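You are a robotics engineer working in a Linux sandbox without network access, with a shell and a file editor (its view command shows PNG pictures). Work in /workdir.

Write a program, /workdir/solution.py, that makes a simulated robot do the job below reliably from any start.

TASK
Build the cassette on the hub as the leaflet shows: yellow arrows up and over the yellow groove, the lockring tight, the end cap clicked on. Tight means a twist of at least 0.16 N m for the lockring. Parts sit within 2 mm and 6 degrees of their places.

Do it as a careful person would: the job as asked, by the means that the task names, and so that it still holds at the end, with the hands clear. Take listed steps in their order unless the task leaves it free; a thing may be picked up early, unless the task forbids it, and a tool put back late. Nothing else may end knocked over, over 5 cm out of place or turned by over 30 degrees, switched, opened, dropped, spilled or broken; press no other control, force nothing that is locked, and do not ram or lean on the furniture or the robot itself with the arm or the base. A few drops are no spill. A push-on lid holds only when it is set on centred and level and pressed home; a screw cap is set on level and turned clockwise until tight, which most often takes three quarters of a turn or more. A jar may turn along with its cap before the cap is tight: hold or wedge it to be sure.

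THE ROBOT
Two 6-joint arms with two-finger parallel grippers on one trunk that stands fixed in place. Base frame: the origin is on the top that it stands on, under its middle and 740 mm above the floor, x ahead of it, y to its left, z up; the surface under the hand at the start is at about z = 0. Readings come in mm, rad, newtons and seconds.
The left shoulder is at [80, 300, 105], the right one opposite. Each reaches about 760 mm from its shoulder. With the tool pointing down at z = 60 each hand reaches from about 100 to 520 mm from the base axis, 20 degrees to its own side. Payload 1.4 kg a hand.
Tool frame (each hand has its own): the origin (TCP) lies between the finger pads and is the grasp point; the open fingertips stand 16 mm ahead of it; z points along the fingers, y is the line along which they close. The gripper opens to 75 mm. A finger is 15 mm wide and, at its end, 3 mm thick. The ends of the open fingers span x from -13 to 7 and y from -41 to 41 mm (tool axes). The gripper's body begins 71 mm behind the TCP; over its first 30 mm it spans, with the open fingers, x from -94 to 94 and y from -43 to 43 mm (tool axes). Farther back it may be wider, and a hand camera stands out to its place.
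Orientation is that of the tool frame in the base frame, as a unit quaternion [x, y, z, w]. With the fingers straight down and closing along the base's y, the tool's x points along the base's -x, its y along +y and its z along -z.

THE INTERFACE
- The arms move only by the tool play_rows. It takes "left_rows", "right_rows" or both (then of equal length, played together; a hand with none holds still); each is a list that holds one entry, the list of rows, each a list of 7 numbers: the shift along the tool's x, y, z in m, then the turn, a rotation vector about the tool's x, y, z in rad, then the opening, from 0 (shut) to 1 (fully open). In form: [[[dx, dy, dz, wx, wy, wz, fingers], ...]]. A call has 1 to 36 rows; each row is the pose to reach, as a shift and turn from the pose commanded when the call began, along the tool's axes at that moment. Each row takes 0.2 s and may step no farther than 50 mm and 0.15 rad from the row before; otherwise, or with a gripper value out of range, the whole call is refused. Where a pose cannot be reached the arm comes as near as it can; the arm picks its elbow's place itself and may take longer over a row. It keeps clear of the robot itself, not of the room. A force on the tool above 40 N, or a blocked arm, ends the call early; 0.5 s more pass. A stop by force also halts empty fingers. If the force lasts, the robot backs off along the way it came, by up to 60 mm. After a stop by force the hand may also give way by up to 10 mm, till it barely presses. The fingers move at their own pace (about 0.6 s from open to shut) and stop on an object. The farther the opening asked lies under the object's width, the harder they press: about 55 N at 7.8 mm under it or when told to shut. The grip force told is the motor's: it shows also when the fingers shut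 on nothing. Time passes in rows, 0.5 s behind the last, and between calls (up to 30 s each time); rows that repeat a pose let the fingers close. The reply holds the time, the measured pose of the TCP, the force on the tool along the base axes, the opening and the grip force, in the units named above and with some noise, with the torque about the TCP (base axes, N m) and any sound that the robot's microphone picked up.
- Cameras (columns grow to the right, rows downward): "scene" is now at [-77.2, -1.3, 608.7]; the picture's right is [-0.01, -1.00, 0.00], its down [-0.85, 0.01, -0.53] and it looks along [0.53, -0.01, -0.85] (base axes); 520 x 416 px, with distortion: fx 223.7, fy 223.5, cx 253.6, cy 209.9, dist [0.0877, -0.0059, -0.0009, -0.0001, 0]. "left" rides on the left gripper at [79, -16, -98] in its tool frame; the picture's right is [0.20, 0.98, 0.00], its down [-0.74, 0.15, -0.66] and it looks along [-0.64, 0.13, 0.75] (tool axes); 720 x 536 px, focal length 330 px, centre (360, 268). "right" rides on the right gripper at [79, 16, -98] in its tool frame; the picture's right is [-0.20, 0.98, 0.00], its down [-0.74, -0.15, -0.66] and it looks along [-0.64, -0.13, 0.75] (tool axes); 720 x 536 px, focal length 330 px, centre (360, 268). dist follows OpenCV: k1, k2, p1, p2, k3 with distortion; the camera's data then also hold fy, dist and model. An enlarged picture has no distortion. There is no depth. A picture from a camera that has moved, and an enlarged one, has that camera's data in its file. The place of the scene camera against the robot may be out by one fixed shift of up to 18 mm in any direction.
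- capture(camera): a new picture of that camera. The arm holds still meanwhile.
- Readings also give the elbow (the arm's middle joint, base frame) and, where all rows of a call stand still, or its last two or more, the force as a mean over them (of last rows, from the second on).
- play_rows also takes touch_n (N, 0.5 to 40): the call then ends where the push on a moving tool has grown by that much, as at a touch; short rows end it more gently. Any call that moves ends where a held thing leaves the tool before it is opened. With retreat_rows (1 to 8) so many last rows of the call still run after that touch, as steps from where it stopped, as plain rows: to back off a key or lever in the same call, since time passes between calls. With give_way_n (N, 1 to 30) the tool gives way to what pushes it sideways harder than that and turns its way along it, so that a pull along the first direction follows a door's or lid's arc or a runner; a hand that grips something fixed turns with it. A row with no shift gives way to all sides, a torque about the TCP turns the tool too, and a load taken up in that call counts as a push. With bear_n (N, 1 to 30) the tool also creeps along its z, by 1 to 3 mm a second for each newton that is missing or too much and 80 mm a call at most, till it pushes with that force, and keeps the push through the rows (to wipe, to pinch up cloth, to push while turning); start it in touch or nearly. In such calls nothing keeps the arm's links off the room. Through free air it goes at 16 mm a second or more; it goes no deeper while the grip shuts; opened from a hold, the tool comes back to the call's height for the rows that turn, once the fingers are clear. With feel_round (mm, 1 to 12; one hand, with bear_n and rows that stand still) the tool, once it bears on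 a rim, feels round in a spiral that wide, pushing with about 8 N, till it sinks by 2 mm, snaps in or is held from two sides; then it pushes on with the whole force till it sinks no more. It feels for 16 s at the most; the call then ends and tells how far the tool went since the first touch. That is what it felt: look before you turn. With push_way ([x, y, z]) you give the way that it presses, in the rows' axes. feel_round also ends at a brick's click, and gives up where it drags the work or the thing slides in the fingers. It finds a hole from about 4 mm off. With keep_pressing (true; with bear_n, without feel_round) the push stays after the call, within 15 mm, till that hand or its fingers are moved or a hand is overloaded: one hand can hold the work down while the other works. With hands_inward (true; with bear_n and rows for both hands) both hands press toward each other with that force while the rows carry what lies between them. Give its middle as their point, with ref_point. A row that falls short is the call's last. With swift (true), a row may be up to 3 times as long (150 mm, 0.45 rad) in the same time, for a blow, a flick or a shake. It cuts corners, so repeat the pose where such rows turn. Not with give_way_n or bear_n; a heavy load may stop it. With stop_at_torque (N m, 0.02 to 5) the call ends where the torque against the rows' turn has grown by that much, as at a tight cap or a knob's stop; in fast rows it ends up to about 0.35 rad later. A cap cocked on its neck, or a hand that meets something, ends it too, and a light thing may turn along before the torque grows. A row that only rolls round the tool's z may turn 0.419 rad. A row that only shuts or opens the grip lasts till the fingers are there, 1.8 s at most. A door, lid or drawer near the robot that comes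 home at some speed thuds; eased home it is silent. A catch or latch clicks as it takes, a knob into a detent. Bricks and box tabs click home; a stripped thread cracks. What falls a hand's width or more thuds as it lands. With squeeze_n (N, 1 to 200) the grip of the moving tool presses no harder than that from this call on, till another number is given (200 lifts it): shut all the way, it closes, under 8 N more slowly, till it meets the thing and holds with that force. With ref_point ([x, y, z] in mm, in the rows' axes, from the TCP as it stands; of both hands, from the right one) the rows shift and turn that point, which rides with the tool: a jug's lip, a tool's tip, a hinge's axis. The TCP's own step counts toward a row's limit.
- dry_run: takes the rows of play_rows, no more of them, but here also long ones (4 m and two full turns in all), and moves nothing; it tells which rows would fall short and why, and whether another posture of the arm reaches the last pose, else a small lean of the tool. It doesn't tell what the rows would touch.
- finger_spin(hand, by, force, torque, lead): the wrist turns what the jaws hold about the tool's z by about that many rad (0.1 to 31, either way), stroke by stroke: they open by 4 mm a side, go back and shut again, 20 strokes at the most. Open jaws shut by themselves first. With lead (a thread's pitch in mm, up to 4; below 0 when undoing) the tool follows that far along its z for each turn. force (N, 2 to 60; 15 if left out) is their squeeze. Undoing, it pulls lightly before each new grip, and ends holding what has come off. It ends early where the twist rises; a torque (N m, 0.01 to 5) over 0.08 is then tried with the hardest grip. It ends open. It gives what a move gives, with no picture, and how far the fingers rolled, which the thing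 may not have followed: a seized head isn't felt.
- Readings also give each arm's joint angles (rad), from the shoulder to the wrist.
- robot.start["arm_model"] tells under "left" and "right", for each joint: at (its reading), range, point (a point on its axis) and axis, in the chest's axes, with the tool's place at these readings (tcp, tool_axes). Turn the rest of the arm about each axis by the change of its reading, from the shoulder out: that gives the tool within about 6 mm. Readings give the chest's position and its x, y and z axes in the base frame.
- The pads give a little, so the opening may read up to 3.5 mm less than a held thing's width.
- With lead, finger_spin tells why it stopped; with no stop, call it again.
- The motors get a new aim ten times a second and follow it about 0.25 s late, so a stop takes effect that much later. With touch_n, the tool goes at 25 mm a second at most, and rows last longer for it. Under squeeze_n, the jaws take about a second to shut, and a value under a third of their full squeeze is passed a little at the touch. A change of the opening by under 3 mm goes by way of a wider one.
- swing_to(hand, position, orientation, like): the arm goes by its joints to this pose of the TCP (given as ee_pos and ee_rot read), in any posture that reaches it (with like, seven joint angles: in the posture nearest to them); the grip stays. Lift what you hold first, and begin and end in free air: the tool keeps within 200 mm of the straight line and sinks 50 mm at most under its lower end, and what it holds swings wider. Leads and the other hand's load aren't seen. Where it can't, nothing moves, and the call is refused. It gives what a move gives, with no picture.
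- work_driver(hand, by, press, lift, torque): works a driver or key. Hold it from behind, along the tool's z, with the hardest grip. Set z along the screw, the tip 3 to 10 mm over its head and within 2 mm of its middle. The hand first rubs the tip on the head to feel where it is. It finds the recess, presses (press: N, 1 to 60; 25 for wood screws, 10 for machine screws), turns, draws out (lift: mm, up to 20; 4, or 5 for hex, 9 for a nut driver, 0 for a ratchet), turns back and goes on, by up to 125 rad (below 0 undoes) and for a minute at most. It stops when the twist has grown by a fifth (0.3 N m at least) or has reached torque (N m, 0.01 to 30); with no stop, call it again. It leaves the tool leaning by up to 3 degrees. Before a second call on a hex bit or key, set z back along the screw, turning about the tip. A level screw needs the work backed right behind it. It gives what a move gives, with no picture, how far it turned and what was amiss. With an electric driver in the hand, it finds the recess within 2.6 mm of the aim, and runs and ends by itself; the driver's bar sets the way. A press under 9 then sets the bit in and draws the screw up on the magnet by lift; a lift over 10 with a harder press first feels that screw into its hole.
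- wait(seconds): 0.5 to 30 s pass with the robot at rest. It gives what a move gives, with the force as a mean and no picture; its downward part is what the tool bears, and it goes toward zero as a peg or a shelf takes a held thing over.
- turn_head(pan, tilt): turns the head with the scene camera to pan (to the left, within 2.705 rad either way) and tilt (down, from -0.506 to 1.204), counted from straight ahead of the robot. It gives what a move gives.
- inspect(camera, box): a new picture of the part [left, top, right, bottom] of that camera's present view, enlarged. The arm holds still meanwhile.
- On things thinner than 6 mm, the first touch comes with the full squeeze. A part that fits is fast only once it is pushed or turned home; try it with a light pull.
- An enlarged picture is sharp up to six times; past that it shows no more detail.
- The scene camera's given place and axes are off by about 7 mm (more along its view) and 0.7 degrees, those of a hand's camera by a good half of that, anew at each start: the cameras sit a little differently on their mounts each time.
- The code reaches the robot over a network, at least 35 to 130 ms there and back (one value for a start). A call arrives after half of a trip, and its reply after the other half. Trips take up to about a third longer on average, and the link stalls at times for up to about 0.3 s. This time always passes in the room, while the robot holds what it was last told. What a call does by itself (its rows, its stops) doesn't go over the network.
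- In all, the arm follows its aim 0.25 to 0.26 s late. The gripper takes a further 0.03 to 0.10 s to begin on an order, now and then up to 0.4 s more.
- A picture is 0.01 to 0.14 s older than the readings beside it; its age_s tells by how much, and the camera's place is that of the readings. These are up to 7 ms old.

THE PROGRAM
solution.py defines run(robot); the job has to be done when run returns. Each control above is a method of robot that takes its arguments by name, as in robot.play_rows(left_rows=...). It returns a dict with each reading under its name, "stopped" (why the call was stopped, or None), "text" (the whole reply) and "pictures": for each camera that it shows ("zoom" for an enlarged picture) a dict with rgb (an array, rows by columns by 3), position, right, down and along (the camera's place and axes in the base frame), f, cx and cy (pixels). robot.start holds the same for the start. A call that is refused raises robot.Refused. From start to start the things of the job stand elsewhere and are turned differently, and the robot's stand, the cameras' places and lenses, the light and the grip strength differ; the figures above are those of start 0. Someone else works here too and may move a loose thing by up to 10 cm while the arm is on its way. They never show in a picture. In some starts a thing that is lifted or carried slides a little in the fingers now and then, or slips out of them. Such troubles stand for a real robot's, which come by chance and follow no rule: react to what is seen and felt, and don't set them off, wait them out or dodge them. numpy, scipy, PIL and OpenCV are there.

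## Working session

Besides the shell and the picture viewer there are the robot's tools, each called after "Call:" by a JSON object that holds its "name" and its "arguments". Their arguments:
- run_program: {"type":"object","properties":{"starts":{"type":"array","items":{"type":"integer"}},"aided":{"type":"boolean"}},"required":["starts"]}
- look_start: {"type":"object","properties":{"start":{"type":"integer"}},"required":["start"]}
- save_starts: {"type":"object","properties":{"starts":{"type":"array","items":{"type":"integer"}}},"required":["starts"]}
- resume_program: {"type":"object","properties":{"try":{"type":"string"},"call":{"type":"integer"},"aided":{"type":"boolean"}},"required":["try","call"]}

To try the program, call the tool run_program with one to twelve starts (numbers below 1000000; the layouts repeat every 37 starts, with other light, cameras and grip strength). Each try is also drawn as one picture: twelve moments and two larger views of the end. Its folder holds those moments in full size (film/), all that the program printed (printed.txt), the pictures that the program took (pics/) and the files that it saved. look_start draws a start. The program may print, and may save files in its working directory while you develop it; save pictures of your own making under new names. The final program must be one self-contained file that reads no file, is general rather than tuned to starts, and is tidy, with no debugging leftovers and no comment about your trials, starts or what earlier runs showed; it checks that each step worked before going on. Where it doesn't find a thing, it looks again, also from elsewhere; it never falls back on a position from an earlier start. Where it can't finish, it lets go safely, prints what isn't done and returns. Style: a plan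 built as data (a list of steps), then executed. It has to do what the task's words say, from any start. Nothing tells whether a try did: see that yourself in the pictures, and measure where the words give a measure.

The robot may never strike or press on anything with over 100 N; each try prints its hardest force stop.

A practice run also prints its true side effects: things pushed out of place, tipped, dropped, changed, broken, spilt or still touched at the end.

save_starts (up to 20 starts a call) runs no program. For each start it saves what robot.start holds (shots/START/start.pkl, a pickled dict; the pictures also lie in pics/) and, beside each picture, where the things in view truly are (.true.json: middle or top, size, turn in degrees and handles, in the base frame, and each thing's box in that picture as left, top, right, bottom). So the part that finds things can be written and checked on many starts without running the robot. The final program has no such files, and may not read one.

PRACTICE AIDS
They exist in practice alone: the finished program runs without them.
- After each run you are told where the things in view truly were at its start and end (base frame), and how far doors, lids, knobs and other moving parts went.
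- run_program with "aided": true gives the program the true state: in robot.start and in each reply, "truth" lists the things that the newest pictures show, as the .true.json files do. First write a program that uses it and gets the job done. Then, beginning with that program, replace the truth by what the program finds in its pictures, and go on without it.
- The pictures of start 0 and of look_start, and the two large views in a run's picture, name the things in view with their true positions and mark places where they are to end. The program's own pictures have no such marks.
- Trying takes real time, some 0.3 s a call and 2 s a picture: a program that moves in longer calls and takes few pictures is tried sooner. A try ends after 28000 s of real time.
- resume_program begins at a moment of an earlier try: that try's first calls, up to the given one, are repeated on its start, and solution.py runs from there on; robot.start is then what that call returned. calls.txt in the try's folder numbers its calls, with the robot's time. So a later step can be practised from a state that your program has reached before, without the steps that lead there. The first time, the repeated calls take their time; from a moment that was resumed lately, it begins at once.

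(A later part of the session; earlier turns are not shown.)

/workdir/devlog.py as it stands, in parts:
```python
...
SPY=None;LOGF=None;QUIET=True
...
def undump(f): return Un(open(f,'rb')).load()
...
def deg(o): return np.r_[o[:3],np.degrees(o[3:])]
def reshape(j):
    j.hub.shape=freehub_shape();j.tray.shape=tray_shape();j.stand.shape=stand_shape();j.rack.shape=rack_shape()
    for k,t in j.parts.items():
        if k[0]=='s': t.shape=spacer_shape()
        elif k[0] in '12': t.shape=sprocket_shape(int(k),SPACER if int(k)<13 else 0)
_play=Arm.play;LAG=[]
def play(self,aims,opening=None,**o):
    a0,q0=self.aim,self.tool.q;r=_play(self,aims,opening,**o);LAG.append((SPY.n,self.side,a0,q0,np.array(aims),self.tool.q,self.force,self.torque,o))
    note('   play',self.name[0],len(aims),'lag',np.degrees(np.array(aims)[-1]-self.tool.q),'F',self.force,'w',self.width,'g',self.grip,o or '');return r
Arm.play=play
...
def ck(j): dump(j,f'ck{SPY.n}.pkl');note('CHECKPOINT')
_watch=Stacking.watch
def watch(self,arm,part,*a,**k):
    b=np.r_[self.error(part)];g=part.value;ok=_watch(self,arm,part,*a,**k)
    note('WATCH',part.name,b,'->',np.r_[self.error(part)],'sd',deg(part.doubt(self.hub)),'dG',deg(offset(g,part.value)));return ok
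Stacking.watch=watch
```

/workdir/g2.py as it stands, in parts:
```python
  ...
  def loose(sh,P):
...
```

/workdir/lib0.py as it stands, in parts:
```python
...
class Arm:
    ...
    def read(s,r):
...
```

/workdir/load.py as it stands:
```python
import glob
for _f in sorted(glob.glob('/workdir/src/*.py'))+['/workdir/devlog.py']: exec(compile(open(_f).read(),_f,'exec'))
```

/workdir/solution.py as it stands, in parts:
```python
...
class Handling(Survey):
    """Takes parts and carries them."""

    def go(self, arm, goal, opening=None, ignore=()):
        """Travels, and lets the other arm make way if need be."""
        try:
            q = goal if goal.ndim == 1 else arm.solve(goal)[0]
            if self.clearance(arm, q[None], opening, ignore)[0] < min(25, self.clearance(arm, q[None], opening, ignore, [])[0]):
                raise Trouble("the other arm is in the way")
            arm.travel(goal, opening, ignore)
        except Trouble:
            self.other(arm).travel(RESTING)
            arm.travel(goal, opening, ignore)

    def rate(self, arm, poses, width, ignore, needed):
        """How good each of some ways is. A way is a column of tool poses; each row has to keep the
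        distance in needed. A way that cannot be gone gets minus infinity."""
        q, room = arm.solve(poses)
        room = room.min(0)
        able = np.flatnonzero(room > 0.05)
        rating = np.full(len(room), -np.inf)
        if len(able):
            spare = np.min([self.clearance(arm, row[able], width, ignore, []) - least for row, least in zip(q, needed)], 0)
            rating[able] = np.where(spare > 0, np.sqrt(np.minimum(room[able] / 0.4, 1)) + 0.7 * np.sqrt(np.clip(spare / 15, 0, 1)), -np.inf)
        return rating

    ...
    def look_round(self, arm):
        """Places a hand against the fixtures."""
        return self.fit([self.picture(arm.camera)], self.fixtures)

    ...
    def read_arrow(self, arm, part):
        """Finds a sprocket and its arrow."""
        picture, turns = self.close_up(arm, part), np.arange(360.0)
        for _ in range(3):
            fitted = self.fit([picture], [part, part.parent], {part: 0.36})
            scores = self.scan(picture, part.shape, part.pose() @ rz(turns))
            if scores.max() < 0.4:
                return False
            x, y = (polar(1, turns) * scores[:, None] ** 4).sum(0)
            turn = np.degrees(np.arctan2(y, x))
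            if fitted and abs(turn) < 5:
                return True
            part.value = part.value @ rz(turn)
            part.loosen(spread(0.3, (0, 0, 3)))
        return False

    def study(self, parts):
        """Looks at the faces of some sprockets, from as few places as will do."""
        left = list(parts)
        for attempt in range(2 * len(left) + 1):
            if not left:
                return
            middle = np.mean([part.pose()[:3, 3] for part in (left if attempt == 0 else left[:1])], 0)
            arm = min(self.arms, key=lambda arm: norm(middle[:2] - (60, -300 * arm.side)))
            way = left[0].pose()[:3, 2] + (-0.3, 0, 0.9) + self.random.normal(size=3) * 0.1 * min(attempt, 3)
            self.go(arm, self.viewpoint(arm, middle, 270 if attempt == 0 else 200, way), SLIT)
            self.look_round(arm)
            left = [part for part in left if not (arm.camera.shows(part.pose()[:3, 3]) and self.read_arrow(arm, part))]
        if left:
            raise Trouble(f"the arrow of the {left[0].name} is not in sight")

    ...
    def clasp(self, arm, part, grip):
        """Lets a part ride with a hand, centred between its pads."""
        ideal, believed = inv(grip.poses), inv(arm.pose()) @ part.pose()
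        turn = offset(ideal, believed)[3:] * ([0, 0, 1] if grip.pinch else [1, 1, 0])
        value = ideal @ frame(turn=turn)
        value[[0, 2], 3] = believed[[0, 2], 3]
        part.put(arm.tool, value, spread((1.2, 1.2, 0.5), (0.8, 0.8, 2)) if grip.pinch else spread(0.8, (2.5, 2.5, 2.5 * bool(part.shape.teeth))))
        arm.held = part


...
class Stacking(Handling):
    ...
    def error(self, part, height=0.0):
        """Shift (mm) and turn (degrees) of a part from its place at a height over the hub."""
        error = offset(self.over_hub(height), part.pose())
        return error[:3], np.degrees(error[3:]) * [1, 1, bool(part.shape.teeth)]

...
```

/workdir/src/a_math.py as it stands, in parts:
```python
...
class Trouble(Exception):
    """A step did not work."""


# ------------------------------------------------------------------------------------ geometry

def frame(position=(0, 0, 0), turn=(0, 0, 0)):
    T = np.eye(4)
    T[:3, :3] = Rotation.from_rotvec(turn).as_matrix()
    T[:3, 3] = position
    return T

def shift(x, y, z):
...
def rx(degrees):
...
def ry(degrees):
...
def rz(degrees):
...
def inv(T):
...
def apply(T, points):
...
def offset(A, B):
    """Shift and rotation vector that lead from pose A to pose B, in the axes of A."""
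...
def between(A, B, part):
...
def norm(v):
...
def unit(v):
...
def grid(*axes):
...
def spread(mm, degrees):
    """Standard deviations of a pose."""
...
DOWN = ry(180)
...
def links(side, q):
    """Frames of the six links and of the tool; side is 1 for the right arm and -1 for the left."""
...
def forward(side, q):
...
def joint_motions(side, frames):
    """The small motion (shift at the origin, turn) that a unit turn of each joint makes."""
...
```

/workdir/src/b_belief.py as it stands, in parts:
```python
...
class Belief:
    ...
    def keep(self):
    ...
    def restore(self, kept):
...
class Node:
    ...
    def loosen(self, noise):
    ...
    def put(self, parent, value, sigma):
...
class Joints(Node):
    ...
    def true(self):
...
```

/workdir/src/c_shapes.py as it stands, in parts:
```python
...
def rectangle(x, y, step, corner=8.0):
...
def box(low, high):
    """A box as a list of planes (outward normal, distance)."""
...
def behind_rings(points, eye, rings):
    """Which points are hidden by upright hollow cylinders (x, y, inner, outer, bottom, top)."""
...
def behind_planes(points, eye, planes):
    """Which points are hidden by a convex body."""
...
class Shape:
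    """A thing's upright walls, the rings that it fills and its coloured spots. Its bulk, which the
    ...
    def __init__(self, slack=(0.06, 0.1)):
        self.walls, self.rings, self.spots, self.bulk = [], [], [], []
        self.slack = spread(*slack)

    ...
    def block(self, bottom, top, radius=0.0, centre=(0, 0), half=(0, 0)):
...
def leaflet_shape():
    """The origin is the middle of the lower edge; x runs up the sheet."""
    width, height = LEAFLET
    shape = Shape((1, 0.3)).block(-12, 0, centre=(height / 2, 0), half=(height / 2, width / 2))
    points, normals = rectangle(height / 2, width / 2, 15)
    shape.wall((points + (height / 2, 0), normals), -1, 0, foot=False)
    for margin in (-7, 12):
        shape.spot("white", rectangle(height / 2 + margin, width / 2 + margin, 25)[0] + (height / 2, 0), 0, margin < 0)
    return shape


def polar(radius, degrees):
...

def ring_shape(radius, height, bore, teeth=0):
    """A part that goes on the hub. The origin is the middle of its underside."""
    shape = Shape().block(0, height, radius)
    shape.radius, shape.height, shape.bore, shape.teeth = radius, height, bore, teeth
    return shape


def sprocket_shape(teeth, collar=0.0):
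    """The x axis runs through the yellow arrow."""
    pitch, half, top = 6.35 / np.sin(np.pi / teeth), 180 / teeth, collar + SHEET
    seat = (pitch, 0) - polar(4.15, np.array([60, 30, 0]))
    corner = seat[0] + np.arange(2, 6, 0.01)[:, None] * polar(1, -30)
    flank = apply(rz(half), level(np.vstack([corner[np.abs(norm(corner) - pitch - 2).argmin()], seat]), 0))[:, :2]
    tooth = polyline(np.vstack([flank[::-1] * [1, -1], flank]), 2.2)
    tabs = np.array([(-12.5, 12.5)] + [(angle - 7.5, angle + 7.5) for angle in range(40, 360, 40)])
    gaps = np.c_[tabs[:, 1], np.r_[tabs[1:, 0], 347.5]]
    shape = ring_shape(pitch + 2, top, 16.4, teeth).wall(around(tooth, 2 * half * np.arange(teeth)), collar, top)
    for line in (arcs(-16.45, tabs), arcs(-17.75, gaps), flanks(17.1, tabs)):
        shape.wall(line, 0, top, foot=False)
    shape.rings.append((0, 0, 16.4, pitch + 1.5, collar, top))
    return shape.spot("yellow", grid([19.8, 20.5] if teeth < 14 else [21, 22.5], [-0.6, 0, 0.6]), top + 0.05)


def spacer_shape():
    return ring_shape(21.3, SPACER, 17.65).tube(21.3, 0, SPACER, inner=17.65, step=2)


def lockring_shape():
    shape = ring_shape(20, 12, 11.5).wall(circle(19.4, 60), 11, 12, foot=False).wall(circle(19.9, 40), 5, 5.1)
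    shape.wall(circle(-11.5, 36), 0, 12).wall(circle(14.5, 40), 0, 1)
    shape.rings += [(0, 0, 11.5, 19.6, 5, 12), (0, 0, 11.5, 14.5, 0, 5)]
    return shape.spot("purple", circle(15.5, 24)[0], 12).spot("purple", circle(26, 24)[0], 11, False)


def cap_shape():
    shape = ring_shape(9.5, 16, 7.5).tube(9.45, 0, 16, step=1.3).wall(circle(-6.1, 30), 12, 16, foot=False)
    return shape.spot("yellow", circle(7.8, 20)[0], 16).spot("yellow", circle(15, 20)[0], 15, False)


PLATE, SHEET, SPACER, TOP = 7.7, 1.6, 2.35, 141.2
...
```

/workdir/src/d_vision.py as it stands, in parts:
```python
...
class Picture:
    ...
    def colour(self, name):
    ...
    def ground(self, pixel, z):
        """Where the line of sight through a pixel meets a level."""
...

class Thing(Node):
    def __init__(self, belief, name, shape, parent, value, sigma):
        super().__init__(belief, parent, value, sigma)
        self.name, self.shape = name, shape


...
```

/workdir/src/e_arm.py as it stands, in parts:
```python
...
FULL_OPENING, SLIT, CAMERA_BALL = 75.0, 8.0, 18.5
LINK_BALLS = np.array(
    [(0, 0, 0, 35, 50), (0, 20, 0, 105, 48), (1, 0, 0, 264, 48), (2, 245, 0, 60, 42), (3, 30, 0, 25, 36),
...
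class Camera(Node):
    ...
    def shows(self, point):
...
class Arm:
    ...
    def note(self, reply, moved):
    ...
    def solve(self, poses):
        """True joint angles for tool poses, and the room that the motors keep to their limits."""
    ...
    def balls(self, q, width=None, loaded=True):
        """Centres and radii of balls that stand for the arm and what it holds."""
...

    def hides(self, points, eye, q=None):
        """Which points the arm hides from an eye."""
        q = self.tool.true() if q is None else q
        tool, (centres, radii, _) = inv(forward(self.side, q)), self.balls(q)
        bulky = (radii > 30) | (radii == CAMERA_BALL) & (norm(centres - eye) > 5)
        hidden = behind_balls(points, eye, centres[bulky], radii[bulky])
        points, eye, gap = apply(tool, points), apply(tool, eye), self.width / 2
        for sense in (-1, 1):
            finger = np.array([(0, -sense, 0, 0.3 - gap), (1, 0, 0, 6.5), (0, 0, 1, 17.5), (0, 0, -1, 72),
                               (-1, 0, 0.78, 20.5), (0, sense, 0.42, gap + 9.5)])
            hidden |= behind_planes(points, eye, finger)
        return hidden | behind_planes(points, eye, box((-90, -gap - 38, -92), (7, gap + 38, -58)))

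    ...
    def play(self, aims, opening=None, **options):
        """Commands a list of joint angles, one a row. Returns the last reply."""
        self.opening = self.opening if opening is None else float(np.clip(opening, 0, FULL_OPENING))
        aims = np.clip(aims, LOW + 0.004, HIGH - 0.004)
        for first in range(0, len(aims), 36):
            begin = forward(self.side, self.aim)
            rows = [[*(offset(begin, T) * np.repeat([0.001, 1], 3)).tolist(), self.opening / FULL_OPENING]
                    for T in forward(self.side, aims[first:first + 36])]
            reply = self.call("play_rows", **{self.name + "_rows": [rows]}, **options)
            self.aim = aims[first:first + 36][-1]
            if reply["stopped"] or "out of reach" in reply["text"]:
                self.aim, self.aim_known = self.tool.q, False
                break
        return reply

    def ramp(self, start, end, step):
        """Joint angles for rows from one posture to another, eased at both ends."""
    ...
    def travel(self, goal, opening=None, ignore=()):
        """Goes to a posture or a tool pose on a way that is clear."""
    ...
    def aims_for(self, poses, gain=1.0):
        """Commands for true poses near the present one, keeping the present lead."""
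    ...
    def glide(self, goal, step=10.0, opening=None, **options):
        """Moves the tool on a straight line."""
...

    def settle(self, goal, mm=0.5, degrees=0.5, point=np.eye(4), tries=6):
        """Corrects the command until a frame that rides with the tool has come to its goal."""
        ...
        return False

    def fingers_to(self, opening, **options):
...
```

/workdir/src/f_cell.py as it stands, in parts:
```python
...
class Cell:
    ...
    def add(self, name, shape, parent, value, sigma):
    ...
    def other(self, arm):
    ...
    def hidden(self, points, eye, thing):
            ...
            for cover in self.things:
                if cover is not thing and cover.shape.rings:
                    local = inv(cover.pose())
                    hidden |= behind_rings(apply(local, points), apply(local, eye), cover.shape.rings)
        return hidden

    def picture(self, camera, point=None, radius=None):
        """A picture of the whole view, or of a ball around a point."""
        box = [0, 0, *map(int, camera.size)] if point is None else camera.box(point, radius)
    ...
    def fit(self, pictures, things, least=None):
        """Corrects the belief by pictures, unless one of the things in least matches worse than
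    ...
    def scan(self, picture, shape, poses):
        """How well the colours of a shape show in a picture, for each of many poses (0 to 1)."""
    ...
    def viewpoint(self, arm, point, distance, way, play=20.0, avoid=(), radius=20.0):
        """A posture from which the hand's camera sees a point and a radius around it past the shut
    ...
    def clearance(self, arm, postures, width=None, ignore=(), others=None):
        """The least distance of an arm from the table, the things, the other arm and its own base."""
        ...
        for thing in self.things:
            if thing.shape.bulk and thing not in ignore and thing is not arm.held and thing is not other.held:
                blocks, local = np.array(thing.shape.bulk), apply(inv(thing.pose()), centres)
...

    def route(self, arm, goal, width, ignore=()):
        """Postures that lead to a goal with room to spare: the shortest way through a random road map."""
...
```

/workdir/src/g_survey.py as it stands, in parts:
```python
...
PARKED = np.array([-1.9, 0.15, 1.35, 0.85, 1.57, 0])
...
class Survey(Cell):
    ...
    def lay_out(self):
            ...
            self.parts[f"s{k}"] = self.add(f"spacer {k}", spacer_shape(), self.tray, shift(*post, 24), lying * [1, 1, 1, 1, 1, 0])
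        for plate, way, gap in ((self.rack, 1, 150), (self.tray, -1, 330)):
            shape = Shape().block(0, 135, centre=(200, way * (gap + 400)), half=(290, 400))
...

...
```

```bash
cd /workdir
python - <<'E'
s=open('src/e_arm.py').read()
s=s.replace('''    def settle(self''','''    def lean(self, forces, point):
        """By how much the commands must lead the soft joints to push a point with these forces."""
        motions = joint_motions(self.side, links(self.side, self.tool.true()))
        levers = (motions[:3] + np.cross(motions[3:].T, point).T) / 1000
        return np.asarray(forces) @ levers / STIFFNESS

    def settle(self''')
s=s.replace("LINK_BALLS = np.array(","STIFFNESS = np.array([80.0, 80.0, 80.0, 10.0, 10.0, 10.0])\nLINK_BALLS = np.array(",1)
s=s.replace('''            self.aim = aims[first:first + 36][-1]
''','''            self.aim, self.heard = aims[first:first + 36][-1], reply["text"]
''')
open('src/e_arm.py','w').write(s)

s=open('src/c_shapes.py').read()
s=s.replace('''def ring_shape(radius, height, bore, teeth=0):
    """A part that goes on the hub. The origin is the middle of its underside."""
    shape = Shape().block(0, height, radius)
    shape.radius, shape.height, shape.bore, shape.teeth = radius, height, bore, teeth
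''','''def ring_shape(radius, height, teeth=0, entry=-0.5, colour=None):
    """A part that goes on the hub. The origin is the middle of its underside, which first meets
    the hub at the height entry."""
    shape = Shape().block(0, height, radius)
    shape.radius, shape.height, shape.teeth, shape.entry, shape.colour = radius, height, teeth, entry, colour
''')
s=s.replace("ring_shape(pitch + 2, top, 16.4, teeth)","ring_shape(pitch + 2, top, teeth)").replace("ring_shape(21.3, SPACER, 17.65)","ring_shape(21.3, SPACER)")
s=s.replace("ring_shape(20, 12, 11.5)",'ring_shape(20, 12, entry=0, colour="purple")').replace("ring_shape(9.5, 16, 7.5)",'ring_shape(9.5, 16, entry=12, colour="yellow")')
s=s.replace("self.walls, self.rings, self.spots, self.bulk = [], [], [], []","self.walls, self.rings, self.spots, self.bulk, self.screen = [], [], [], [], None")
s=s.replace('''    points, normals = rectangle(height / 2, width / 2, 15)
''','''    shape.screen = box((0, -width / 2, -4), (height, width / 2, -1))
    points, normals = rectangle(height / 2, width / 2, 15)
''')
open('src/c_shapes.py','w').write(s)

s=open('src/f_cell.py').read()
s=s.replace('''                if cover is not thing and cover.shape.rings:
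                    local = inv(cover.pose())
                    hidden |= behind_rings(apply(local, points), apply(local, eye), cover.shape.rings)
''','''                local = inv(cover.pose())
                if cover is not thing and cover.shape.rings and not cover.lost:
                    hidden |= behind_rings(apply(local, points), apply(local, eye), cover.shape.rings)
                if cover is not thing and cover.shape.screen is not None:
                    hidden |= behind_planes(apply(local, points), apply(local, eye), cover.shape.screen)
''')
s=s.replace("if thing.shape.bulk and thing not in ignore and","if thing.shape.bulk and thing not in ignore and not thing.lost and")
open('src/f_cell.py','w').write(s)
s=open('src/d_vision.py').read()
s=s.replace('''class Thing(Node):
''','''class Thing(Node):
    lost = False

''')
open('src/d_vision.py','w').write(s)
s=open('src/g_survey.py').read()
s=s.replace('''        for plate, way, gap in''','''        for key, shape in (("lockring", lockring_shape()), ("end cap", cap_shape())):
            self.parts[key] = self.add(key, shape, self.table, np.eye(4), spread(0, 0))
            self.parts[key].lost = True
        for plate, way, gap in''')
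open('src/g_survey.py','w').write(s)
E
cat > src/h_grips.py <<'E'


# --------------------------------------------------------------------------------------- grips

TIP_RADIUS = 21.5


class Grips:
    """Ways to hold a part: poses of the tool in the part's frame, with their costs. A pinch holds
    the two faces; the other grips hold the rim. Grips of the same style differ only by a turn
    about the part's axis."""

    def __init__(self, shape, poses, costs, styles, width, squeeze, pinch=False):
        self.shape, self.poses, self.costs, self.styles = shape, poses, costs, styles
        self.width, self.squeeze, self.pinch = width, squeeze, pinch
        self.opening = min(FULL_OPENING, width + (20 if pinch else 14))
        self.entry = shape.radius - TIP_RADIUS if pinch else 6

    def __getitem__(self, k):
        return Grips(self.shape, self.poses[k], self.costs[k], self.styles[k], self.width, self.squeeze, self.pinch)

    def backed_off(self, mm):
        """The tool on its way to the grip."""
        if self.pinch:
            return self.poses @ shift(0, 0, -mm)
        poses = self.poses.copy()
        poses[..., 2, 3] -= mm * np.sign(poses[..., 2, 2])
        return poses


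def shifts(x, y, z):
    x, y, z = np.broadcast_arrays(x, y, z)
    poses = np.tile(np.eye(4), x.shape + (1, 1))
    poses[..., :3, 3] = np.stack([x, y, z], -1)
    return poses


def pinch_grips(shape):
    turn, aside, roll = grid(np.arange(-180, 180, 5), [-30, -15, 0, 15, 30], [-90, 90]).T
    tips = shifts(TIP_RADIUS + 5 * np.abs(np.sin(np.radians(aside))), 0, shape.height - SHEET / 2)
    poses = rz(turn) @ tips @ rz(aside) @ ry(-90) @ rz(roll) @ shift(1.5, 0, -16)
    return Grips(shape, poses, np.abs(aside) * 3 / shape.teeth ** 2, aside + roll * 10, SHEET, 200, True)


def rim_grips(shape, height, depth, squeeze, leans=(20, 27, 34, 42, 50)):
    """Grips across the part at a height, with the finger tips reaching deeper by depth. On a
    sprocket the pads meet two teeth."""
    turns, odd = np.arange(0, 360, 10.0), shape.teeth % 2
    if shape.teeth:
        count = shape.teeth * (1 + odd)
        turns = 360 / count * (np.arange(count) + odd / 2) + 90
    turn, lean = grid(turns, leans).T
    middles = shifts(2.2 * odd * np.sign(np.sin(np.radians((turn + 90) * shape.teeth))), 0, height)
    sine, cosine = np.sin(np.radians(lean)), np.cos(np.radians(lean))
    above = np.maximum(3 * sine + 15.2 * cosine, 16 * cosine - 7 * sine) - depth
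    poses = rz(turn) @ middles @ shifts(-(sine * above + 0.8) / cosine, 0, above) @ ry(-lean) @ DOWN
    return Grips(shape, poses, np.abs(lean - 27) / 40, lean, 2 * shape.radius, squeeze)


def placing_grips(shape):
    """The grips with which a part can be set on the hub."""
    if shape.colour:
        return rim_grips(shape, shape.height - 3, 3.5 if shape.entry == 0 else 4.5, 30, (-10, 0, 10, 20, 27, 34, 42, 50))
    if shape.radius > 31:
        return pinch_grips(shape)
    return rim_grips(shape, shape.height - SHEET / 2, 3.0 if shape.teeth == 11 else 4.0, 25)
E
cat > src/i_handling.py <<'E'


# ------------------------------------------------------------------------------------ handling

RESTING = np.r_[-0.6, PARKED[1:]]
SEAT_TURN = rz(180)


class Handling(Survey):
    """Takes parts and carries them."""

    def go(self, arm, goal, opening=None, ignore=()):
        """Travels, and lets the other arm make way if need be."""
        q = goal if goal.ndim == 1 else arm.solve(goal)[0]
        try:
            if self.clearance(arm, q[None], opening, ignore)[0] < min(15, self.clearance(arm, q[None], opening, ignore, [])[0]):
                raise Trouble("the other arm is in the way")
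            self.route(arm, q, max(arm.width, opening or 0), ignore)
        except Trouble:
            self.other(arm).travel(RESTING)
        arm.travel(q, opening, ignore)

    # ---- choosing grips

    def rate(self, arm, poses, width, ignore, needed):
        """How good each of some ways is. A way is a column of tool poses; each row has to keep the
        distance in needed. A way that cannot be gone gets minus infinity."""
        q, room = arm.solve(poses)
        room = room.min(0)
        able = np.flatnonzero(room > 0.05)
        rating = np.full(len(room), -np.inf)
        if len(able):
            spare = np.min([self.clearance(arm, row[able], width, ignore, []) - least for row, least in zip(q, needed)], 0)
            rating[able] = np.where(spare > 0, np.sqrt(np.minimum(room[able] / 0.4, 1)) + 0.7 * np.sqrt(np.clip(spare / 15, 0, 1)), -np.inf)
        return rating

    def rate_picks(self, arm, part, grips):
        here = part.pose()
        poses = np.array([here @ grips.poses, here @ grips.backed_off(grips.entry + 20), shift(0, 0, 30) @ here @ grips.poses])
        return self.rate(arm, poses, grips.opening, (part, part.parent), (2, 8, 8)) - grips.costs

    def over_hub(self, height):
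        return self.hub.pose() @ shift(0, 0, height) @ SEAT_TURN

    def on_hub(self):
        return [thing for thing in self.things if self.hub in (thing, thing.parent)]

    def rate_places(self, arm, grips):
        low = grips.shape.entry - 7
        poses = np.array([self.over_hub(low) @ grips.poses, self.over_hub(28) @ grips.poses,
                          self.over_hub(low) @ grips.backed_off(grips.entry + 15)])
        rating = self.rate(arm, poses, grips.opening, self.on_hub(), (5, 10, 8)) - grips.costs
        if grips.pinch:
            deep = self.over_hub(self.stack_top() + 4) @ grips.poses
            rating -= 0.5 * np.isinf(self.rate(arm, deep[None], 6, self.on_hub() + [self.stand], (2,)))
        return rating

    def stack(self):
        return [part for part in self.parts.values() if part.parent is self.hub and not part.shape.colour]

    def stack_top(self):
        return sum(part.shape.height for part in self.stack()) - 36.2

    def choose(self, arm, part, grips):
        """The best grip for taking a part and the one for setting it on the hub, after their rating."""
        picks, places = self.rate_picks(arm, part, grips), self.rate_places(arm, grips)
        alike = np.eye(len(picks), dtype=bool) if part.shape.teeth else grips.styles[:, None] == grips.styles
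        ratings = np.where(alike, np.minimum(picks[:, None], places) + 0.2 * (picks[:, None] + places), -np.inf)
        pick, place = np.unravel_index(ratings.argmax(), ratings.shape)
        return ratings.max() + 0.1 * arm.side, grips[pick], grips[place], arm

    def meetings(self, giver, part, picks, places):
        """Ways to pass a part to the other hand: (rating, pick, place, pose of the part, giver)."""
        taker = self.other(giver)
        first, second = self.rate_picks(giver, part, picks), self.rate_places(taker, places)
        i, j = (np.flatnonzero(np.isfinite(rating)) for rating in (first, second))
        if not len(i) or not len(j):
            return
        ours, theirs = giver.hand_balls(picks.opening), taker.hand_balls(places.opening)
        pairs = grid(i, j).astype(int)
        worth = np.minimum(first[pairs[:, 0]], second[pairs[:, 1]]) + 0.2 * (first[pairs[:, 0]] + second[pairs[:, 1]])
        count, tried = 3000, 0
        poses = shifts(*self.random.uniform((230, -230, 190), (430, 130, 340), (count, 3)).T)
        poses[:, :3, :3] = Rotation.from_quat(self.random.normal(size=(count, 4))).as_matrix()
        for k in np.argsort(-worth - 0.15 * self.random.random(len(worth)))[:2500]:
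            pick, place = picks[pairs[k, 0]], places[pairs[k, 1]]
            gaps = norm(apply(pick.poses, ours[0])[:, None] - apply(place.poses, theirs[0])) - ours[1][:, None] - theirs[1]
            if gaps.min() < 9:
                continue
            (q, room), (p, space) = (arm.solve(np.array([poses @ grip.poses, poses @ grip.backed_off(grip.entry + 20)]))
                                     for arm, grip in ((giver, pick), (taker, place)))
            room = np.minimum(room.min(0), space.min(0))
            for n in np.argsort(-room)[:6]:
                if (room[n] > 0.12 and self.clearance(giver, q[:, n], pick.opening, (part,), []).min() > 30
                        and self.clearance(taker, p[:, n], place.opening, (part,), []).min() > 30
                        and self.clearance(taker, p[:, n], place.opening, (part,), q[:1, n]).min() > 6):
                    yield worth[k] + np.sqrt(min(room[n] / 0.4, 1)) + 0.02 * min(gaps.min(), 20), pick, place, poses[n], giver
                    break
            tried += 1
            if tried == 25:
                return

    # ---- looking

    def look_round(self, arm):
        """Places a hand against the fixtures."""
        return self.fit([self.picture(arm.camera)], self.fixtures)

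    def close_up(self, arm, part):
        margin = 6 + 2 * norm(part.doubt(arm.camera)[:3])
        return self.picture(arm.camera, apply(part.pose(), (0, 0, part.shape.height / 2)), part.shape.radius + margin)

    def recognise(self, picture, part):
        """Fits a part to a picture if its edges and its colour are there."""
        kept = self.belief.keep()
        holder = [part.parent] if part.parent in self.fixtures else []
        if self.fit([picture], [part] + holder, {part: 0.34}):
            if not part.shape.colour or self.scan(picture, part.shape, part.pose()) > 0.25:
                return True
        self.belief.restore(kept)
        return False

    def read_arrow(self, picture, part):
        """Finds a sprocket and its arrow."""
        turns = np.arange(360.0)
        for _ in range(3):
            fitted = self.recognise(picture, part)
            scores = self.scan(picture, part.shape, part.pose() @ rz(turns))
            if scores.max() < 0.4:
                return False
            x, y = (polar(1, turns) * scores[:, None] ** 4).sum(0)
            turn = np.degrees(np.arctan2(y, x))
            if fitted and abs(turn) < 5:
                return True
            part.value = part.value @ rz(turn)
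            part.loosen(spread(0.3, (0, 0, 3)))
        return False

    def nearer_arm(self, point):
        return min(self.arms, key=lambda arm: norm(point[:2] - (60, -300 * arm.side)))

    def study(self, *keys):
        """Reads the arrows of some sprockets, from as few places as will do."""
        left = [self.parts[key] for key in keys]
        for attempt in range(len(left) + 3):
            middle = np.mean([part.pose()[:3, 3] for part in (left if attempt == 0 else left[:1])], 0)
            arm = self.nearer_arm(middle)
            way = left[0].pose()[:3, 2] + (-0.3, 0, 0.9) + self.random.normal(size=3) * 0.1 * min(attempt, 3)
            self.go(arm, self.viewpoint(arm, middle, 270 if attempt == 0 else 200, way), SLIT)
            self.look_round(arm)
            left = [part for part in left
                    if not (arm.camera.shows(part.pose()[:3, 3]) and self.read_arrow(self.close_up(arm, part), part))]
            if not left:
                return
        raise Trouble(f"the arrow of the {left[0].name} is not in sight")

    # ---- taking

    def grasp(self, arm, part, grip):
        """Closes on a part from a little way off."""
        self.look_round(arm)
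        if not self.recognise(self.close_up(arm, part), part):
            raise Missing(part)
        near = grip.backed_off(grip.entry + (-3 if grip.pinch else 3))
        arm.glide(part.pose() @ near, 6)
        if not self.recognise(self.close_up(arm, part), part):
            raise Missing(part)
        arm.settle(part.pose() @ near, 3, 2, tries=2)
        arm.glide(part.pose() @ grip.poses, 5)
        arm.settle(part.pose() @ grip.poses, 1.6 if grip.pinch else 1.0, 1.2, tries=3)
        arm.fingers_to(0, squeeze_n=grip.squeeze)
        if abs(arm.width - grip.width + 1) > 3:
            arm.fingers_to(grip.opening)
            arm.glide(part.pose() @ grip.backed_off(grip.entry + 20), 6)
            raise Missing(part)

    def clasp(self, arm, part, grip):
        """Lets a part ride with a hand, centred between its pads."""
        ideal, believed = inv(grip.poses), inv(arm.pose()) @ part.pose()
        turn = offset(ideal, believed)[3:] * ([0, 0, 1] if grip.pinch else [1, 1, 0])
        value = ideal @ frame(turn=turn)
        value[[0, 2], 3] = believed[[0, 2], 3]
        yaw = 2.5 * bool(part.shape.teeth)
        part.put(arm.tool, value, spread((1.5, 1.5, 0.5), (0.8, 0.8, yaw)) if grip.pinch else spread(1.0, (2.5, 2.5, yaw)))
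        arm.held = part

    def take(self, arm, part, grip):
        self.go(arm, part.pose() @ grip.backed_off(grip.entry + 20), grip.opening, (part,))
        self.grasp(arm, part, grip)
        self.clasp(arm, part, grip)
        arm.glide(shift(0, 0, 30) @ arm.pose(), 6)

    def hand_over(self, giver, part, pick, place, pose):
        taker = self.other(giver)
        self.go(giver, pose @ inv(part.value))
        self.look_round(giver)
        self.recognise(self.close_up(giver, part), part)
        taker.travel(part.pose() @ place.backed_off(place.entry + 20), place.opening)
        self.grasp(taker, part, place)
        away = giver.pose() @ inv(pick.poses) @ pick.backed_off(pick.entry + 25)
        self.clasp(taker, part, place)
        giver.held = None
        giver.fingers_to(pick.opening)
        giver.glide(away, 8)

    def fetch(self, part):
        """Gets a part into a hand that can set it on the hub. Returns that hand and its grip."""
        grips = placing_grips(part.shape)
        rating, pick, place, arm = max((self.choose(arm, part, grips) for arm in self.arms), key=lambda plan: plan[0])
        if rating < 1.0:
            plans = [plan for giver in self.arms for plan in self.meetings(giver, part, grips, grips)]
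            if plans:
                _, pick, place, pose, giver = max(plans, key=lambda plan: plan[0])
                self.take(giver, part, pick)
                self.hand_over(giver, part, pick, place, pose)
                return self.other(giver), place
        if np.isinf(rating):
            raise Trouble(f"no hand reaches the {part.name}")
        self.take(arm, part, pick)
        part.value = part.value @ pick.poses @ inv(place.poses)
        return arm, place
E
python - <<'E'
s=open('/workdir/src/a_math.py').read()
s=s.replace('''    """A step did not work."""
''','''    """A step did not work."""


class Missing(Trouble):
    """A part is not where it was believed to be."""

    def __init__(self, part):
        super().__init__(f"the {part.name} is not where it was")
''')
open('/workdir/src/a_math.py','w').write(s)
s=open('/workdir/src/e_arm.py').read()
s=s.replace('''    def hides(self''','''    def hand_balls(self, width):
        """The balls of the empty hand, in the tool's frame."""
        centres, radii, link = self.balls(self.tool.q, width, False)
        return apply(inv(forward(self.side, self.tool.q)), centres[link == 6]), radii[link == 6]

    def hides(self''')
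open('/workdir/src/e_arm.py','w').write(s)
E
cat > src/j_stacking.py <<'E'


# ------------------------------------------------------------------------------------ stacking

class Stacking(Handling):
    """Sets parts on the hub."""

    def error(self, part, height=0.0):
        """Shift (mm) and turn (degrees) of a part from its place at a height over the hub."""
        error = offset(self.over_hub(height), part.pose())
        return error[:3], np.degrees(error[3:]) * [1, 1, bool(part.shape.teeth)]

    def height(self, part):
        return self.error(part)[0][2]

    def post_watch(self, arm, tools, radius):
        """Brings the free hand's camera to where it sees the other hand work in some poses."""
        watcher, ways, top = self.other(arm), arm.solve(np.array(tools))[0], self.hub.pose()[:3, 3]
        own = unit((tools[0] @ arm.camera.value)[:3, 3] - top)
        home = unit(links(watcher.side, watcher.tool.q)[0, :3, 3] - top)
        way = unit(np.r_[home[:2] - 0.5 * own[:2], 0]) * (0.5 if radius > 31 else 1.0) + (0, 0, 1)
        self.go(watcher, self.viewpoint(watcher, top, 165, way, 15, ways), SLIT)
        self.look_round(watcher)

    def hub_pictures(self, part, arms):
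        middle = (self.hub.pose()[:3, 3] + apply(part.pose(), (0, 0, part.shape.height / 2))) / 2
        return [self.picture(arm.camera, middle, np.clip(part.shape.radius + 6, 26, 42)) for arm in arms]

    def watch(self, part, arms, slip=0.0):
        """Measures a part against the hub; it may have slipped in the fingers by about slip."""
        part.loosen(spread(0.1 + slip, np.multiply(0.2 + 3 * slip, (1, 1, bool(part.shape.teeth)))))
        pictures = self.hub_pictures(part, arms)
        for doubt in (0, 2, 5):
            part.loosen(spread(doubt, np.multiply(2 * doubt, (1, 1, bool(part.shape.teeth)))))
            if self.fit(pictures, [part, self.hub], {part: 0.38}):
                return
        raise Missing(part)

    def bring(self, arm, part):
        """Carries a part to just over its entry."""
        entry = part.shape.entry
        self.post_watch(arm, [self.over_hub(height) @ inv(part.value) for height in (0, 40, entry - 20)], part.shape.radius)
        self.go(arm, self.over_hub(28) @ inv(part.value))
        self.look_round(arm)
        self.watch(part, self.arms)
        arm.glide(self.over_hub(19) @ inv(part.value), 5)
        arm.settle(self.over_hub(19), 2.5, 1.5, part.value, 2)
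        if entry < 10:
            arm.glide(self.over_hub(entry + 6) @ inv(part.value), 5)

    def thread(self, arm, part, deep):
        """Works a part down past the height deep: lines it up, sets it on and stirs it under a light push."""
        entry, watcher = part.shape.entry, self.other(arm)
        for attempt in range(8):
            for look in range(3):
                self.watch(part, self.arms if attempt and not look else [watcher], 0.3 * bool(attempt))
                move, turn = self.error(part, entry + 5)
                if norm(move[:2]) < 1.4 and abs(move[2]) < 3 and norm(turn) < 1.5:
                    break
                arm.settle(self.over_hub(entry + 5), 0.8, 1.0, part.value, 2)
            hover, start, point = arm.aim, part.pose(), self.hub.pose()[:3, 3]
            goal = self.over_hub(entry - 2.5) @ rz((0, 0, 1, -1, 0, 2, -2, 0)[attempt])
            aims = arm.aims_for([between(start, goal, k) @ inv(part.value) for k in (0.3, 0.6, 0.85, 1)])
            touch = aims[-1]
            arm.play(np.vstack([aims, touch + arm.lean([(0, 0, -1), (0, 0, -2.5)], point)]))
            steps = np.arange(1, 25)
            stir = np.c_[polar(np.minimum(0.3 + steps / 12, (25 - steps) / 4), 72 * steps), -np.maximum(1, steps - 20)]
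            for forces in (None, stir):
                if forces is not None:
                    arm.play(touch + arm.lean(forces, point))
                if abs(self.height(part) - deep) < 1.2:
                    self.watch(part, self.arms, 0.3)
                move, turn = self.error(part)
                if move[2] < deep and norm(move[:2]) < 2.5:
                    return
            arm.play(arm.ramp(arm.aim, hover, 5))
            arm.glide(self.over_hub(entry + 7) @ inv(part.value), 4)
        raise Trouble(f"the {part.name} does not go on the hub")

    def lowest(self, part, back):
        """How low a pinched sprocket can be carried with the fingers drawn back by some mm."""
        floor, top = self.stack_top(), -36.2
        for below in self.stack():
            top += below.shape.height
            overlap = below.shape.radius - TIP_RADIUS - back
            if overlap > 0:
                floor = max(floor, top + 2 + np.interp(overlap, (0, 8, 24, 38), (3, 3.5, 7, 12)))
        return floor + 0.5

    def let_down(self, arm, part, grip):
        """Slides a part down as far as the fingers can follow and lets it go. The fingers leave a
        pinched sprocket downwards, so that it cannot wedge on the splines."""
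        seat, held = self.stack_top(), inv(part.value)
        backs = np.arange(0, grip.entry + 8, 4.0) if grip.pinch else np.zeros(1)
        heights = np.array([self.lowest(part, back) for back in backs]) if grip.pinch else np.array([seat + (part.shape.height < 3) * 2.5])
        for _ in range(30):
            poses = shifts(0, 0, heights - seat) @ self.over_hub(seat) @ held @ shifts(0, 0, -backs)
            q, room = arm.solve(poses)
            blocked = (self.clearance(arm, q, grip.width + 4, self.on_hub() + [part, self.stand]) < 1) | (room < 0.01)
            heights = heights + blocked
        if heights[0] < self.height(part) - 1:
            arm.glide(poses[0], 4)
        if heights[0] < self.height(part) - 2.5:
            arm.play(arm.aim + arm.lean(np.c_[polar(1, 90 * np.arange(8)), np.full(8, -1.5)], self.hub.pose()[:3, 3]))
        arm.fingers_to(grip.width + (3.2 if grip.pinch else 10))
        arm.held = None
        part.put(self.hub, shift(0, 0, seat) @ SEAT_TURN, spread((0.2, 0.2, 0.25), (0.3, 0.3, 1.2 * bool(part.shape.teeth))))
        if grip.pinch:
            arm.play(arm.aims_for([*poses[1:], shift(0, 0, 4) @ poses[-1] @ shift(0, 0, -8), shift(0, 0, 12) @ poses[-1] @ shift(0, 0, -16)]))
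        else:
            arm.glide(shift(0, 0, 30) @ arm.pose(), 8)

    def seated(self, part, watcher):
        """Whether a part lies at its place, a sprocket with its arrow over the groove."""
        place, (picture,) = part.value, self.hub_pictures(part, [watcher])
        kept = self.belief.keep()
        if self.fit([picture], [part, self.hub], {part: 0.38}):
            error = offset(place, part.value)
            if abs(error[2]) < 0.8 and norm(error[3:5]) < 0.03:
                return True
        self.belief.restore(kept)
        return False

    def mount(self, key):
        """Sets a sprocket or a spacer on the splines."""
        part = self.parts[key]
        arm, grip = self.fetch(part)
        self.bring(arm, part)
        self.thread(arm, part, max(-4.0, self.stack_top() + 0.7))
        self.let_down(arm, part, grip)
        if not self.seated(part, self.other(arm)) and not self.seated(part, arm):
            print("not seated", key)
E
cat > src/k_finding.py <<'E'


# ------------------------------------------------------------------------------------- finding

class Finding(Stacking):
    """Finds parts that lie loose."""

    def ground_at(self, point):
        """What lies under a point: the table or a base plate, and the height of its top."""
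        for plate in (self.stand, self.tray, self.rack):
            if (np.abs(apply(inv(plate.pose()), point)[:2]) < plate.shape.bulk[0][3:5]).all():
                return plate, apply(plate.pose(), (0, 0, PLATE))[2]
        return self.table, self.table.pose()[2, 3]

    def blobs(self, picture, part):
        """Places on the bench where a patch of the part's colour and about its size shows, likeliest first."""
        shape, eye, found = part.shape, picture.camera.pose()[:3, 3], []
        mask = cv2.morphologyEx((picture.colour(shape.colour) > 0.5).astype(np.uint8), cv2.MORPH_CLOSE, np.ones((3, 3)))
        _, _, stats, middles = cv2.connectedComponentsWithStats(mask)
        for area, pixel in zip(stats[1:, 4], middles[1:]):
            point = picture.ground(pixel, self.table.pose()[2, 3] + shape.height / 2)
            point = picture.ground(pixel, self.ground_at(point)[1] + shape.height / 2)
            seen = apply(inv(picture.camera.pose()), point)
            share = area * (seen[2] / picture.focal) ** 2 * seen[2] / norm(seen) / (3 * shape.radius ** 2)
            x, y, _ = apply(inv(self.stand.pose()), point)
            if seen[2] > 0 and 0.15 < share < 2.5 and -290 < x < 290 and -560 < y < 400:
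                if not self.hidden(point[None], eye, part)[0]:
                    found.append((abs(np.log(share)), point))
        return [point for _, point in sorted(found, key=lambda entry: entry[0])]

    def identify(self, arm, part, point):
        """Tries the ways in which a part can lie near a point against a close picture."""
        shape = part.shape
        picture = self.picture(arm.camera, point, shape.radius + 14)
        middle, sigma = shift(0, 0, -shape.height / 2), spread(4, (3, 3, 0))
        ways = [(np.eye(4), 0.06), (rx(180), 0)] + [(rz(yaw) @ ry(25), 0) for yaw in range(0, 360, 90)]
        ways += [(rz(yaw) @ ry(90), 0) for yaw in range(0, 360, 30)]
        kept, best = self.belief.keep(), (0.42, None)
        for k, (turn, bonus) in enumerate(ways):
            part.put(self.table, inv(self.table.pose()) @ shift(*point) @ turn @ middle, spread(4, (3, 3, 0)) if k < 2 else spread(5, (14, 14, 0)))
            if self.recognise(picture, part) and self.quality[part] + bonus > best[0]:
                best = self.quality[part] + bonus, self.belief.keep()
            self.belief.restore(kept)
            if best[0] > 0.62:
                break
        if best[1]:
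            self.belief.restore(best[1])
            part.lost = False

    def examine(self, part, point):
        """Has a close look at a place."""
        arm = self.nearer_arm(point + (0, -60, 0))
        away = unit(np.r_[point[:2] - self.hub.pose()[:2, 3], 0]) * np.clip(1 - norm(point[:2] - self.hub.pose()[:2, 3]) / 160, 0, 1)
        try:
            self.go(arm, self.viewpoint(arm, point, 190, away + (-0.35, 0, 1)), SLIT)
        except Trouble:
            return
        picture = self.picture(arm.camera)
        self.fit([picture], self.fixtures)
        for near in [near for near in self.blobs(picture, part) if norm(near - point) < 130][:3]:
            if part.lost:
                self.identify(arm, part, near)

    def overviews(self):
        """Pictures of the bench: from the head first, then from the hands."""
        x, y = self.stand.pose()[:2, 3]
        for arm in self.arms:
            arm.travel(RESTING)
        for dx, dy in ((0, 0), (0, -330), (0, 250)):
            yield self.picture(self.scene, (x + dx, y + dy, 0), 240)
        for dx, dy in ((90, 0), (90, -300), (90, 220), (-120, -100), (0, -480), (-120, 200)):
            point = np.array([x + dx, y + dy, 0])
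            arm = self.nearer_arm(point + (0, -60, 0))
            try:
                self.go(arm, self.viewpoint(arm, point, 330, (0, 0, 1)), SLIT)
            except Trouble:
                continue
            picture = self.picture(arm.camera)
            self.fit([picture], self.fixtures)
            yield picture

    def find(self, key):
        """Looks for a loose part until it is recognised from near by."""
        part = self.parts[key]
        part.lost = True
        for picture in self.overviews():
            for point in self.blobs(picture, part)[:3]:
                self.examine(part, point)
                if not part.lost:
                    return
        raise Trouble(f"the {part.name} is not to be found")
E
python - <<'E'
s=open('/workdir/devlog.py').read()
a=s.index('_watch=Stacking.watch')
s=s[:a]+'''_watch=Stacking.watch
def watch(self,part,*a,**k):
    b=np.r_[self.error(part)];g=part.value;_watch(self,part,*a,**k)
    note('WATCH',part.name,b,'->',np.r_[self.error(part)],'dG',deg(offset(g,part.value)))
Stacking.watch=watch
def traced(cls,name,ckpt=False):
    f=getattr(cls,name)
    def g(self,*a,**k):
        if ckpt: ck(self)
        note('>>',name,*[getattr(x,'name',x if isinstance(x,str) else '') for x in a],'t',next((c[3]['clock'] for c in SPY.log[::-1] if 'clock' in c[3]),0) if SPY else 0);r=f(self,*a,**k)
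        if isinstance(r,(bool,np.bool_)): note('<<',name,r)
        return r
    setattr(cls,name,g)
for c,n in((Handling,'take'),(Handling,'hand_over'),(Stacking,'bring'),(Stacking,'thread'),(Stacking,'let_down'),(Stacking,'seated'),(Finding,'find'),(Finding,'examine'),(Finding,'identify')): traced(c,n)
'''
s=s.replace("'F',self.force,'w',self.width,'g',self.grip,o or '')","'F',self.force,'w',self.width,'g',self.grip,o or '',np.r_[self.cell.error(self.held)] if self.held and hasattr(self.cell,'error') and norm(self.cell.error(self.held)[0])<45 else '')")
s=s.replace("        elif k[0] in '12'","        elif k=='lockring': t.shape=lockring_shape()\n        elif k=='end cap': t.shape=cap_shape()\n        elif k[0] in '12'")
s=s.replace("def reshape(j):\n","def reshape(j):\n    for t in j.things: t.shape.screen=getattr(t.shape,'screen',None)\n    j.leaflet.shape=leaflet_shape()\n")
open('/workdir/devlog.py','w').write(s)
E
cat > t.py <<'E'
exec(open('load.py').read())
class Job(Finding): pass
LOGF=sys.stdout
for dx,dy in((0,0),(0,-250),(0,-350),(-150,-350)):
  j=undump('runs/014_start0/ck37.pkl');j.__class__=Job;reshape(j)
  for t in j.things:
    if t.parent and t.parent.parent is j.table and t in j.fixtures+[j.leaflet]: t.parent.value=shift(dx,dy,0)@t.parent.value
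  print(dx,dy)
  for k in('25','23','21','19','17','15'):
    p=j.parts[k];g=placing_grips(p.shape);t=time.time()
    r,pick,place,arm=max((j.choose(a,p,g) for a in j.arms),key=lambda c:c[0]);o=[k,arm.name,round(r,2)]
    if r<1:
        P=[x for a in j.arms for x in j.meetings(a,p,g,g)]
        if P:
            w,pick,place,pose,giver=max(P,key=lambda c:c[0]);A=lambda H:np.degrees(np.arctan2(H[1,3],H[0,3])).round()
            o+=[len(P),round(w,2),giver.name,A(pick.poses),pick.styles,A(place.poses),place.styles,pose[:3,3],'place',j.rate_places(j.other(giver),place[None] if 0 else Grips(p.shape,place.poses[None],np.zeros(1),0,SHEET,0,True))]
    print(*o,round(time.time()-t,1))
    p.put(j.hub,shift(0,0,j.stack_top())@SEAT_TURN,spread(0,0));s=j.parts['s%d'%((27-int(k))//2)]
    print('   spacer',[round(j.choose(a,s,placing_grips(s.shape))[0],2) for a in j.arms]);s.put(j.hub,shift(0,0,j.stack_top())@SEAT_TURN,spread(0,0))
  print([(k,[round(float(j.choose(a,j.parts[k],placing_grips(j.parts[k].shape))[0]),2) for a in j.arms]) for k in('14','s7','13','12','11')])
E
python t.py
```

```text
0 0
25 left 1.2 0.3
   spacer [np.float64(2.48), np.float64(1.67)]
23 left 1.42 0.3
   spacer [np.float64(2.48), np.float64(1.63)]
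21 left 1.59 0.2
   spacer [np.float64(2.47), np.float64(2.21)]
19 left 1.74 0.2
   spacer [np.float64(2.48), np.float64(1.29)]
17 left 1.83 0.2
   spacer [np.float64(2.48), np.float64(0.41)]
15 left 1.81 0.3
   spacer [np.float64(2.48), np.float64(-inf)]
[('14', [2.48, 2.03]), ('s7', [2.48, -inf]), ('13', [2.48, 2.23]), ('12', [2.48, -inf]), ('11', [2.48, 1.72])]
0 -250
25 right -inf 1 2.23 right -32.0 -900.0 -113.0 900.0 [387.11 -79.83 282.07] place [0.45] 0.6
   spacer [np.float64(2.48), np.float64(-inf)]
23 right -inf 25 3.17 right -13.0 900.0 -126.0 930.0 [357.52 -27.81 309.46] place [1.4] 1.2
   spacer [np.float64(2.46), np.float64(-inf)]
21 right -inf 25 3.62 right -17.0 -900.0 -98.0 900.0 [352.06 -82.07 313.34] place [1.59] 0.9
   spacer [np.float64(2.47), np.float64(-inf)]
19 right -inf 25 3.56 right -12.0 -900.0 -93.0 900.0 [420.14   1.79 288.28] place [1.58] 0.9
   spacer [np.float64(2.48), np.float64(-inf)]
17 right -inf 25 3.64 right -17.0 -900.0 -102.0 -900.0 [332.48  53.85 336.24] place [1.59] 0.9
   spacer [np.float64(2.48), np.float64(-inf)]
15 right -inf 34 3.65 right -22.0 -900.0 -107.0 -900.0 [348.12 -73.15 201.52] place [1.59] 1.1
   spacer [np.float64(2.48), np.float64(-inf)]
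[('14', [2.48, -inf]), ('s7', [2.48, -inf]), ('13', [2.48, -inf]), ('12', [2.48, -inf]), ('11', [2.48, -inf])]
0 -350
25 right -inf 0.5
   spacer [np.float64(2.48), np.float64(-inf)]
23 right -inf 0.5
   spacer [np.float64(2.35), np.float64(-inf)]
21 right 0.89 9 3.06 right 13.0 -900.0 -63.0 -915.0 [379.02 -50.45 309.25] place [1.5] 0.7
   spacer [np.float64(2.47), np.float64(-inf)]
19 right -inf 1 3.25 right -2.0 -900.0 -82.0 -900.0 [395.95  -5.32 305.18] place [1.5] 0.6
   spacer [np.float64(2.48), np.float64(-inf)]
17 right 1.0 0.2
   spacer [np.float64(2.48), np.float64(-inf)]
15 right 1.62 0.2
   spacer [np.float64(2.48), np.float64(-inf)]
[('14', [2.48, -inf]), ('s7', [2.48, -inf]), ('13', [2.48, -inf]), ('12', [2.48, -inf]), ('11', [2.48, -inf])]
-150 -350
25 right -inf 0.4
   spacer [np.float64(2.04), np.float64(-inf)]
23 right -inf 0.4
   spacer [np.float64(2.22), np.float64(-inf)]
21 right -inf 0.3
   spacer [np.float64(2.24), np.float64(-inf)]
19 right -inf 0.4
   spacer [np.float64(2.24), np.float64(-inf)]
17 right -inf 0.3
   spacer [np.float64(2.24), np.float64(-inf)]
15 right -inf 0.3
   spacer [np.float64(2.24), np.float64(-inf)]
[('14', [2.21, -inf]), ('s7', [2.24, -inf]), ('13', [2.24, -inf]), ('12', [2.23, -inf]), ('11', [2.23, -inf])]
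```

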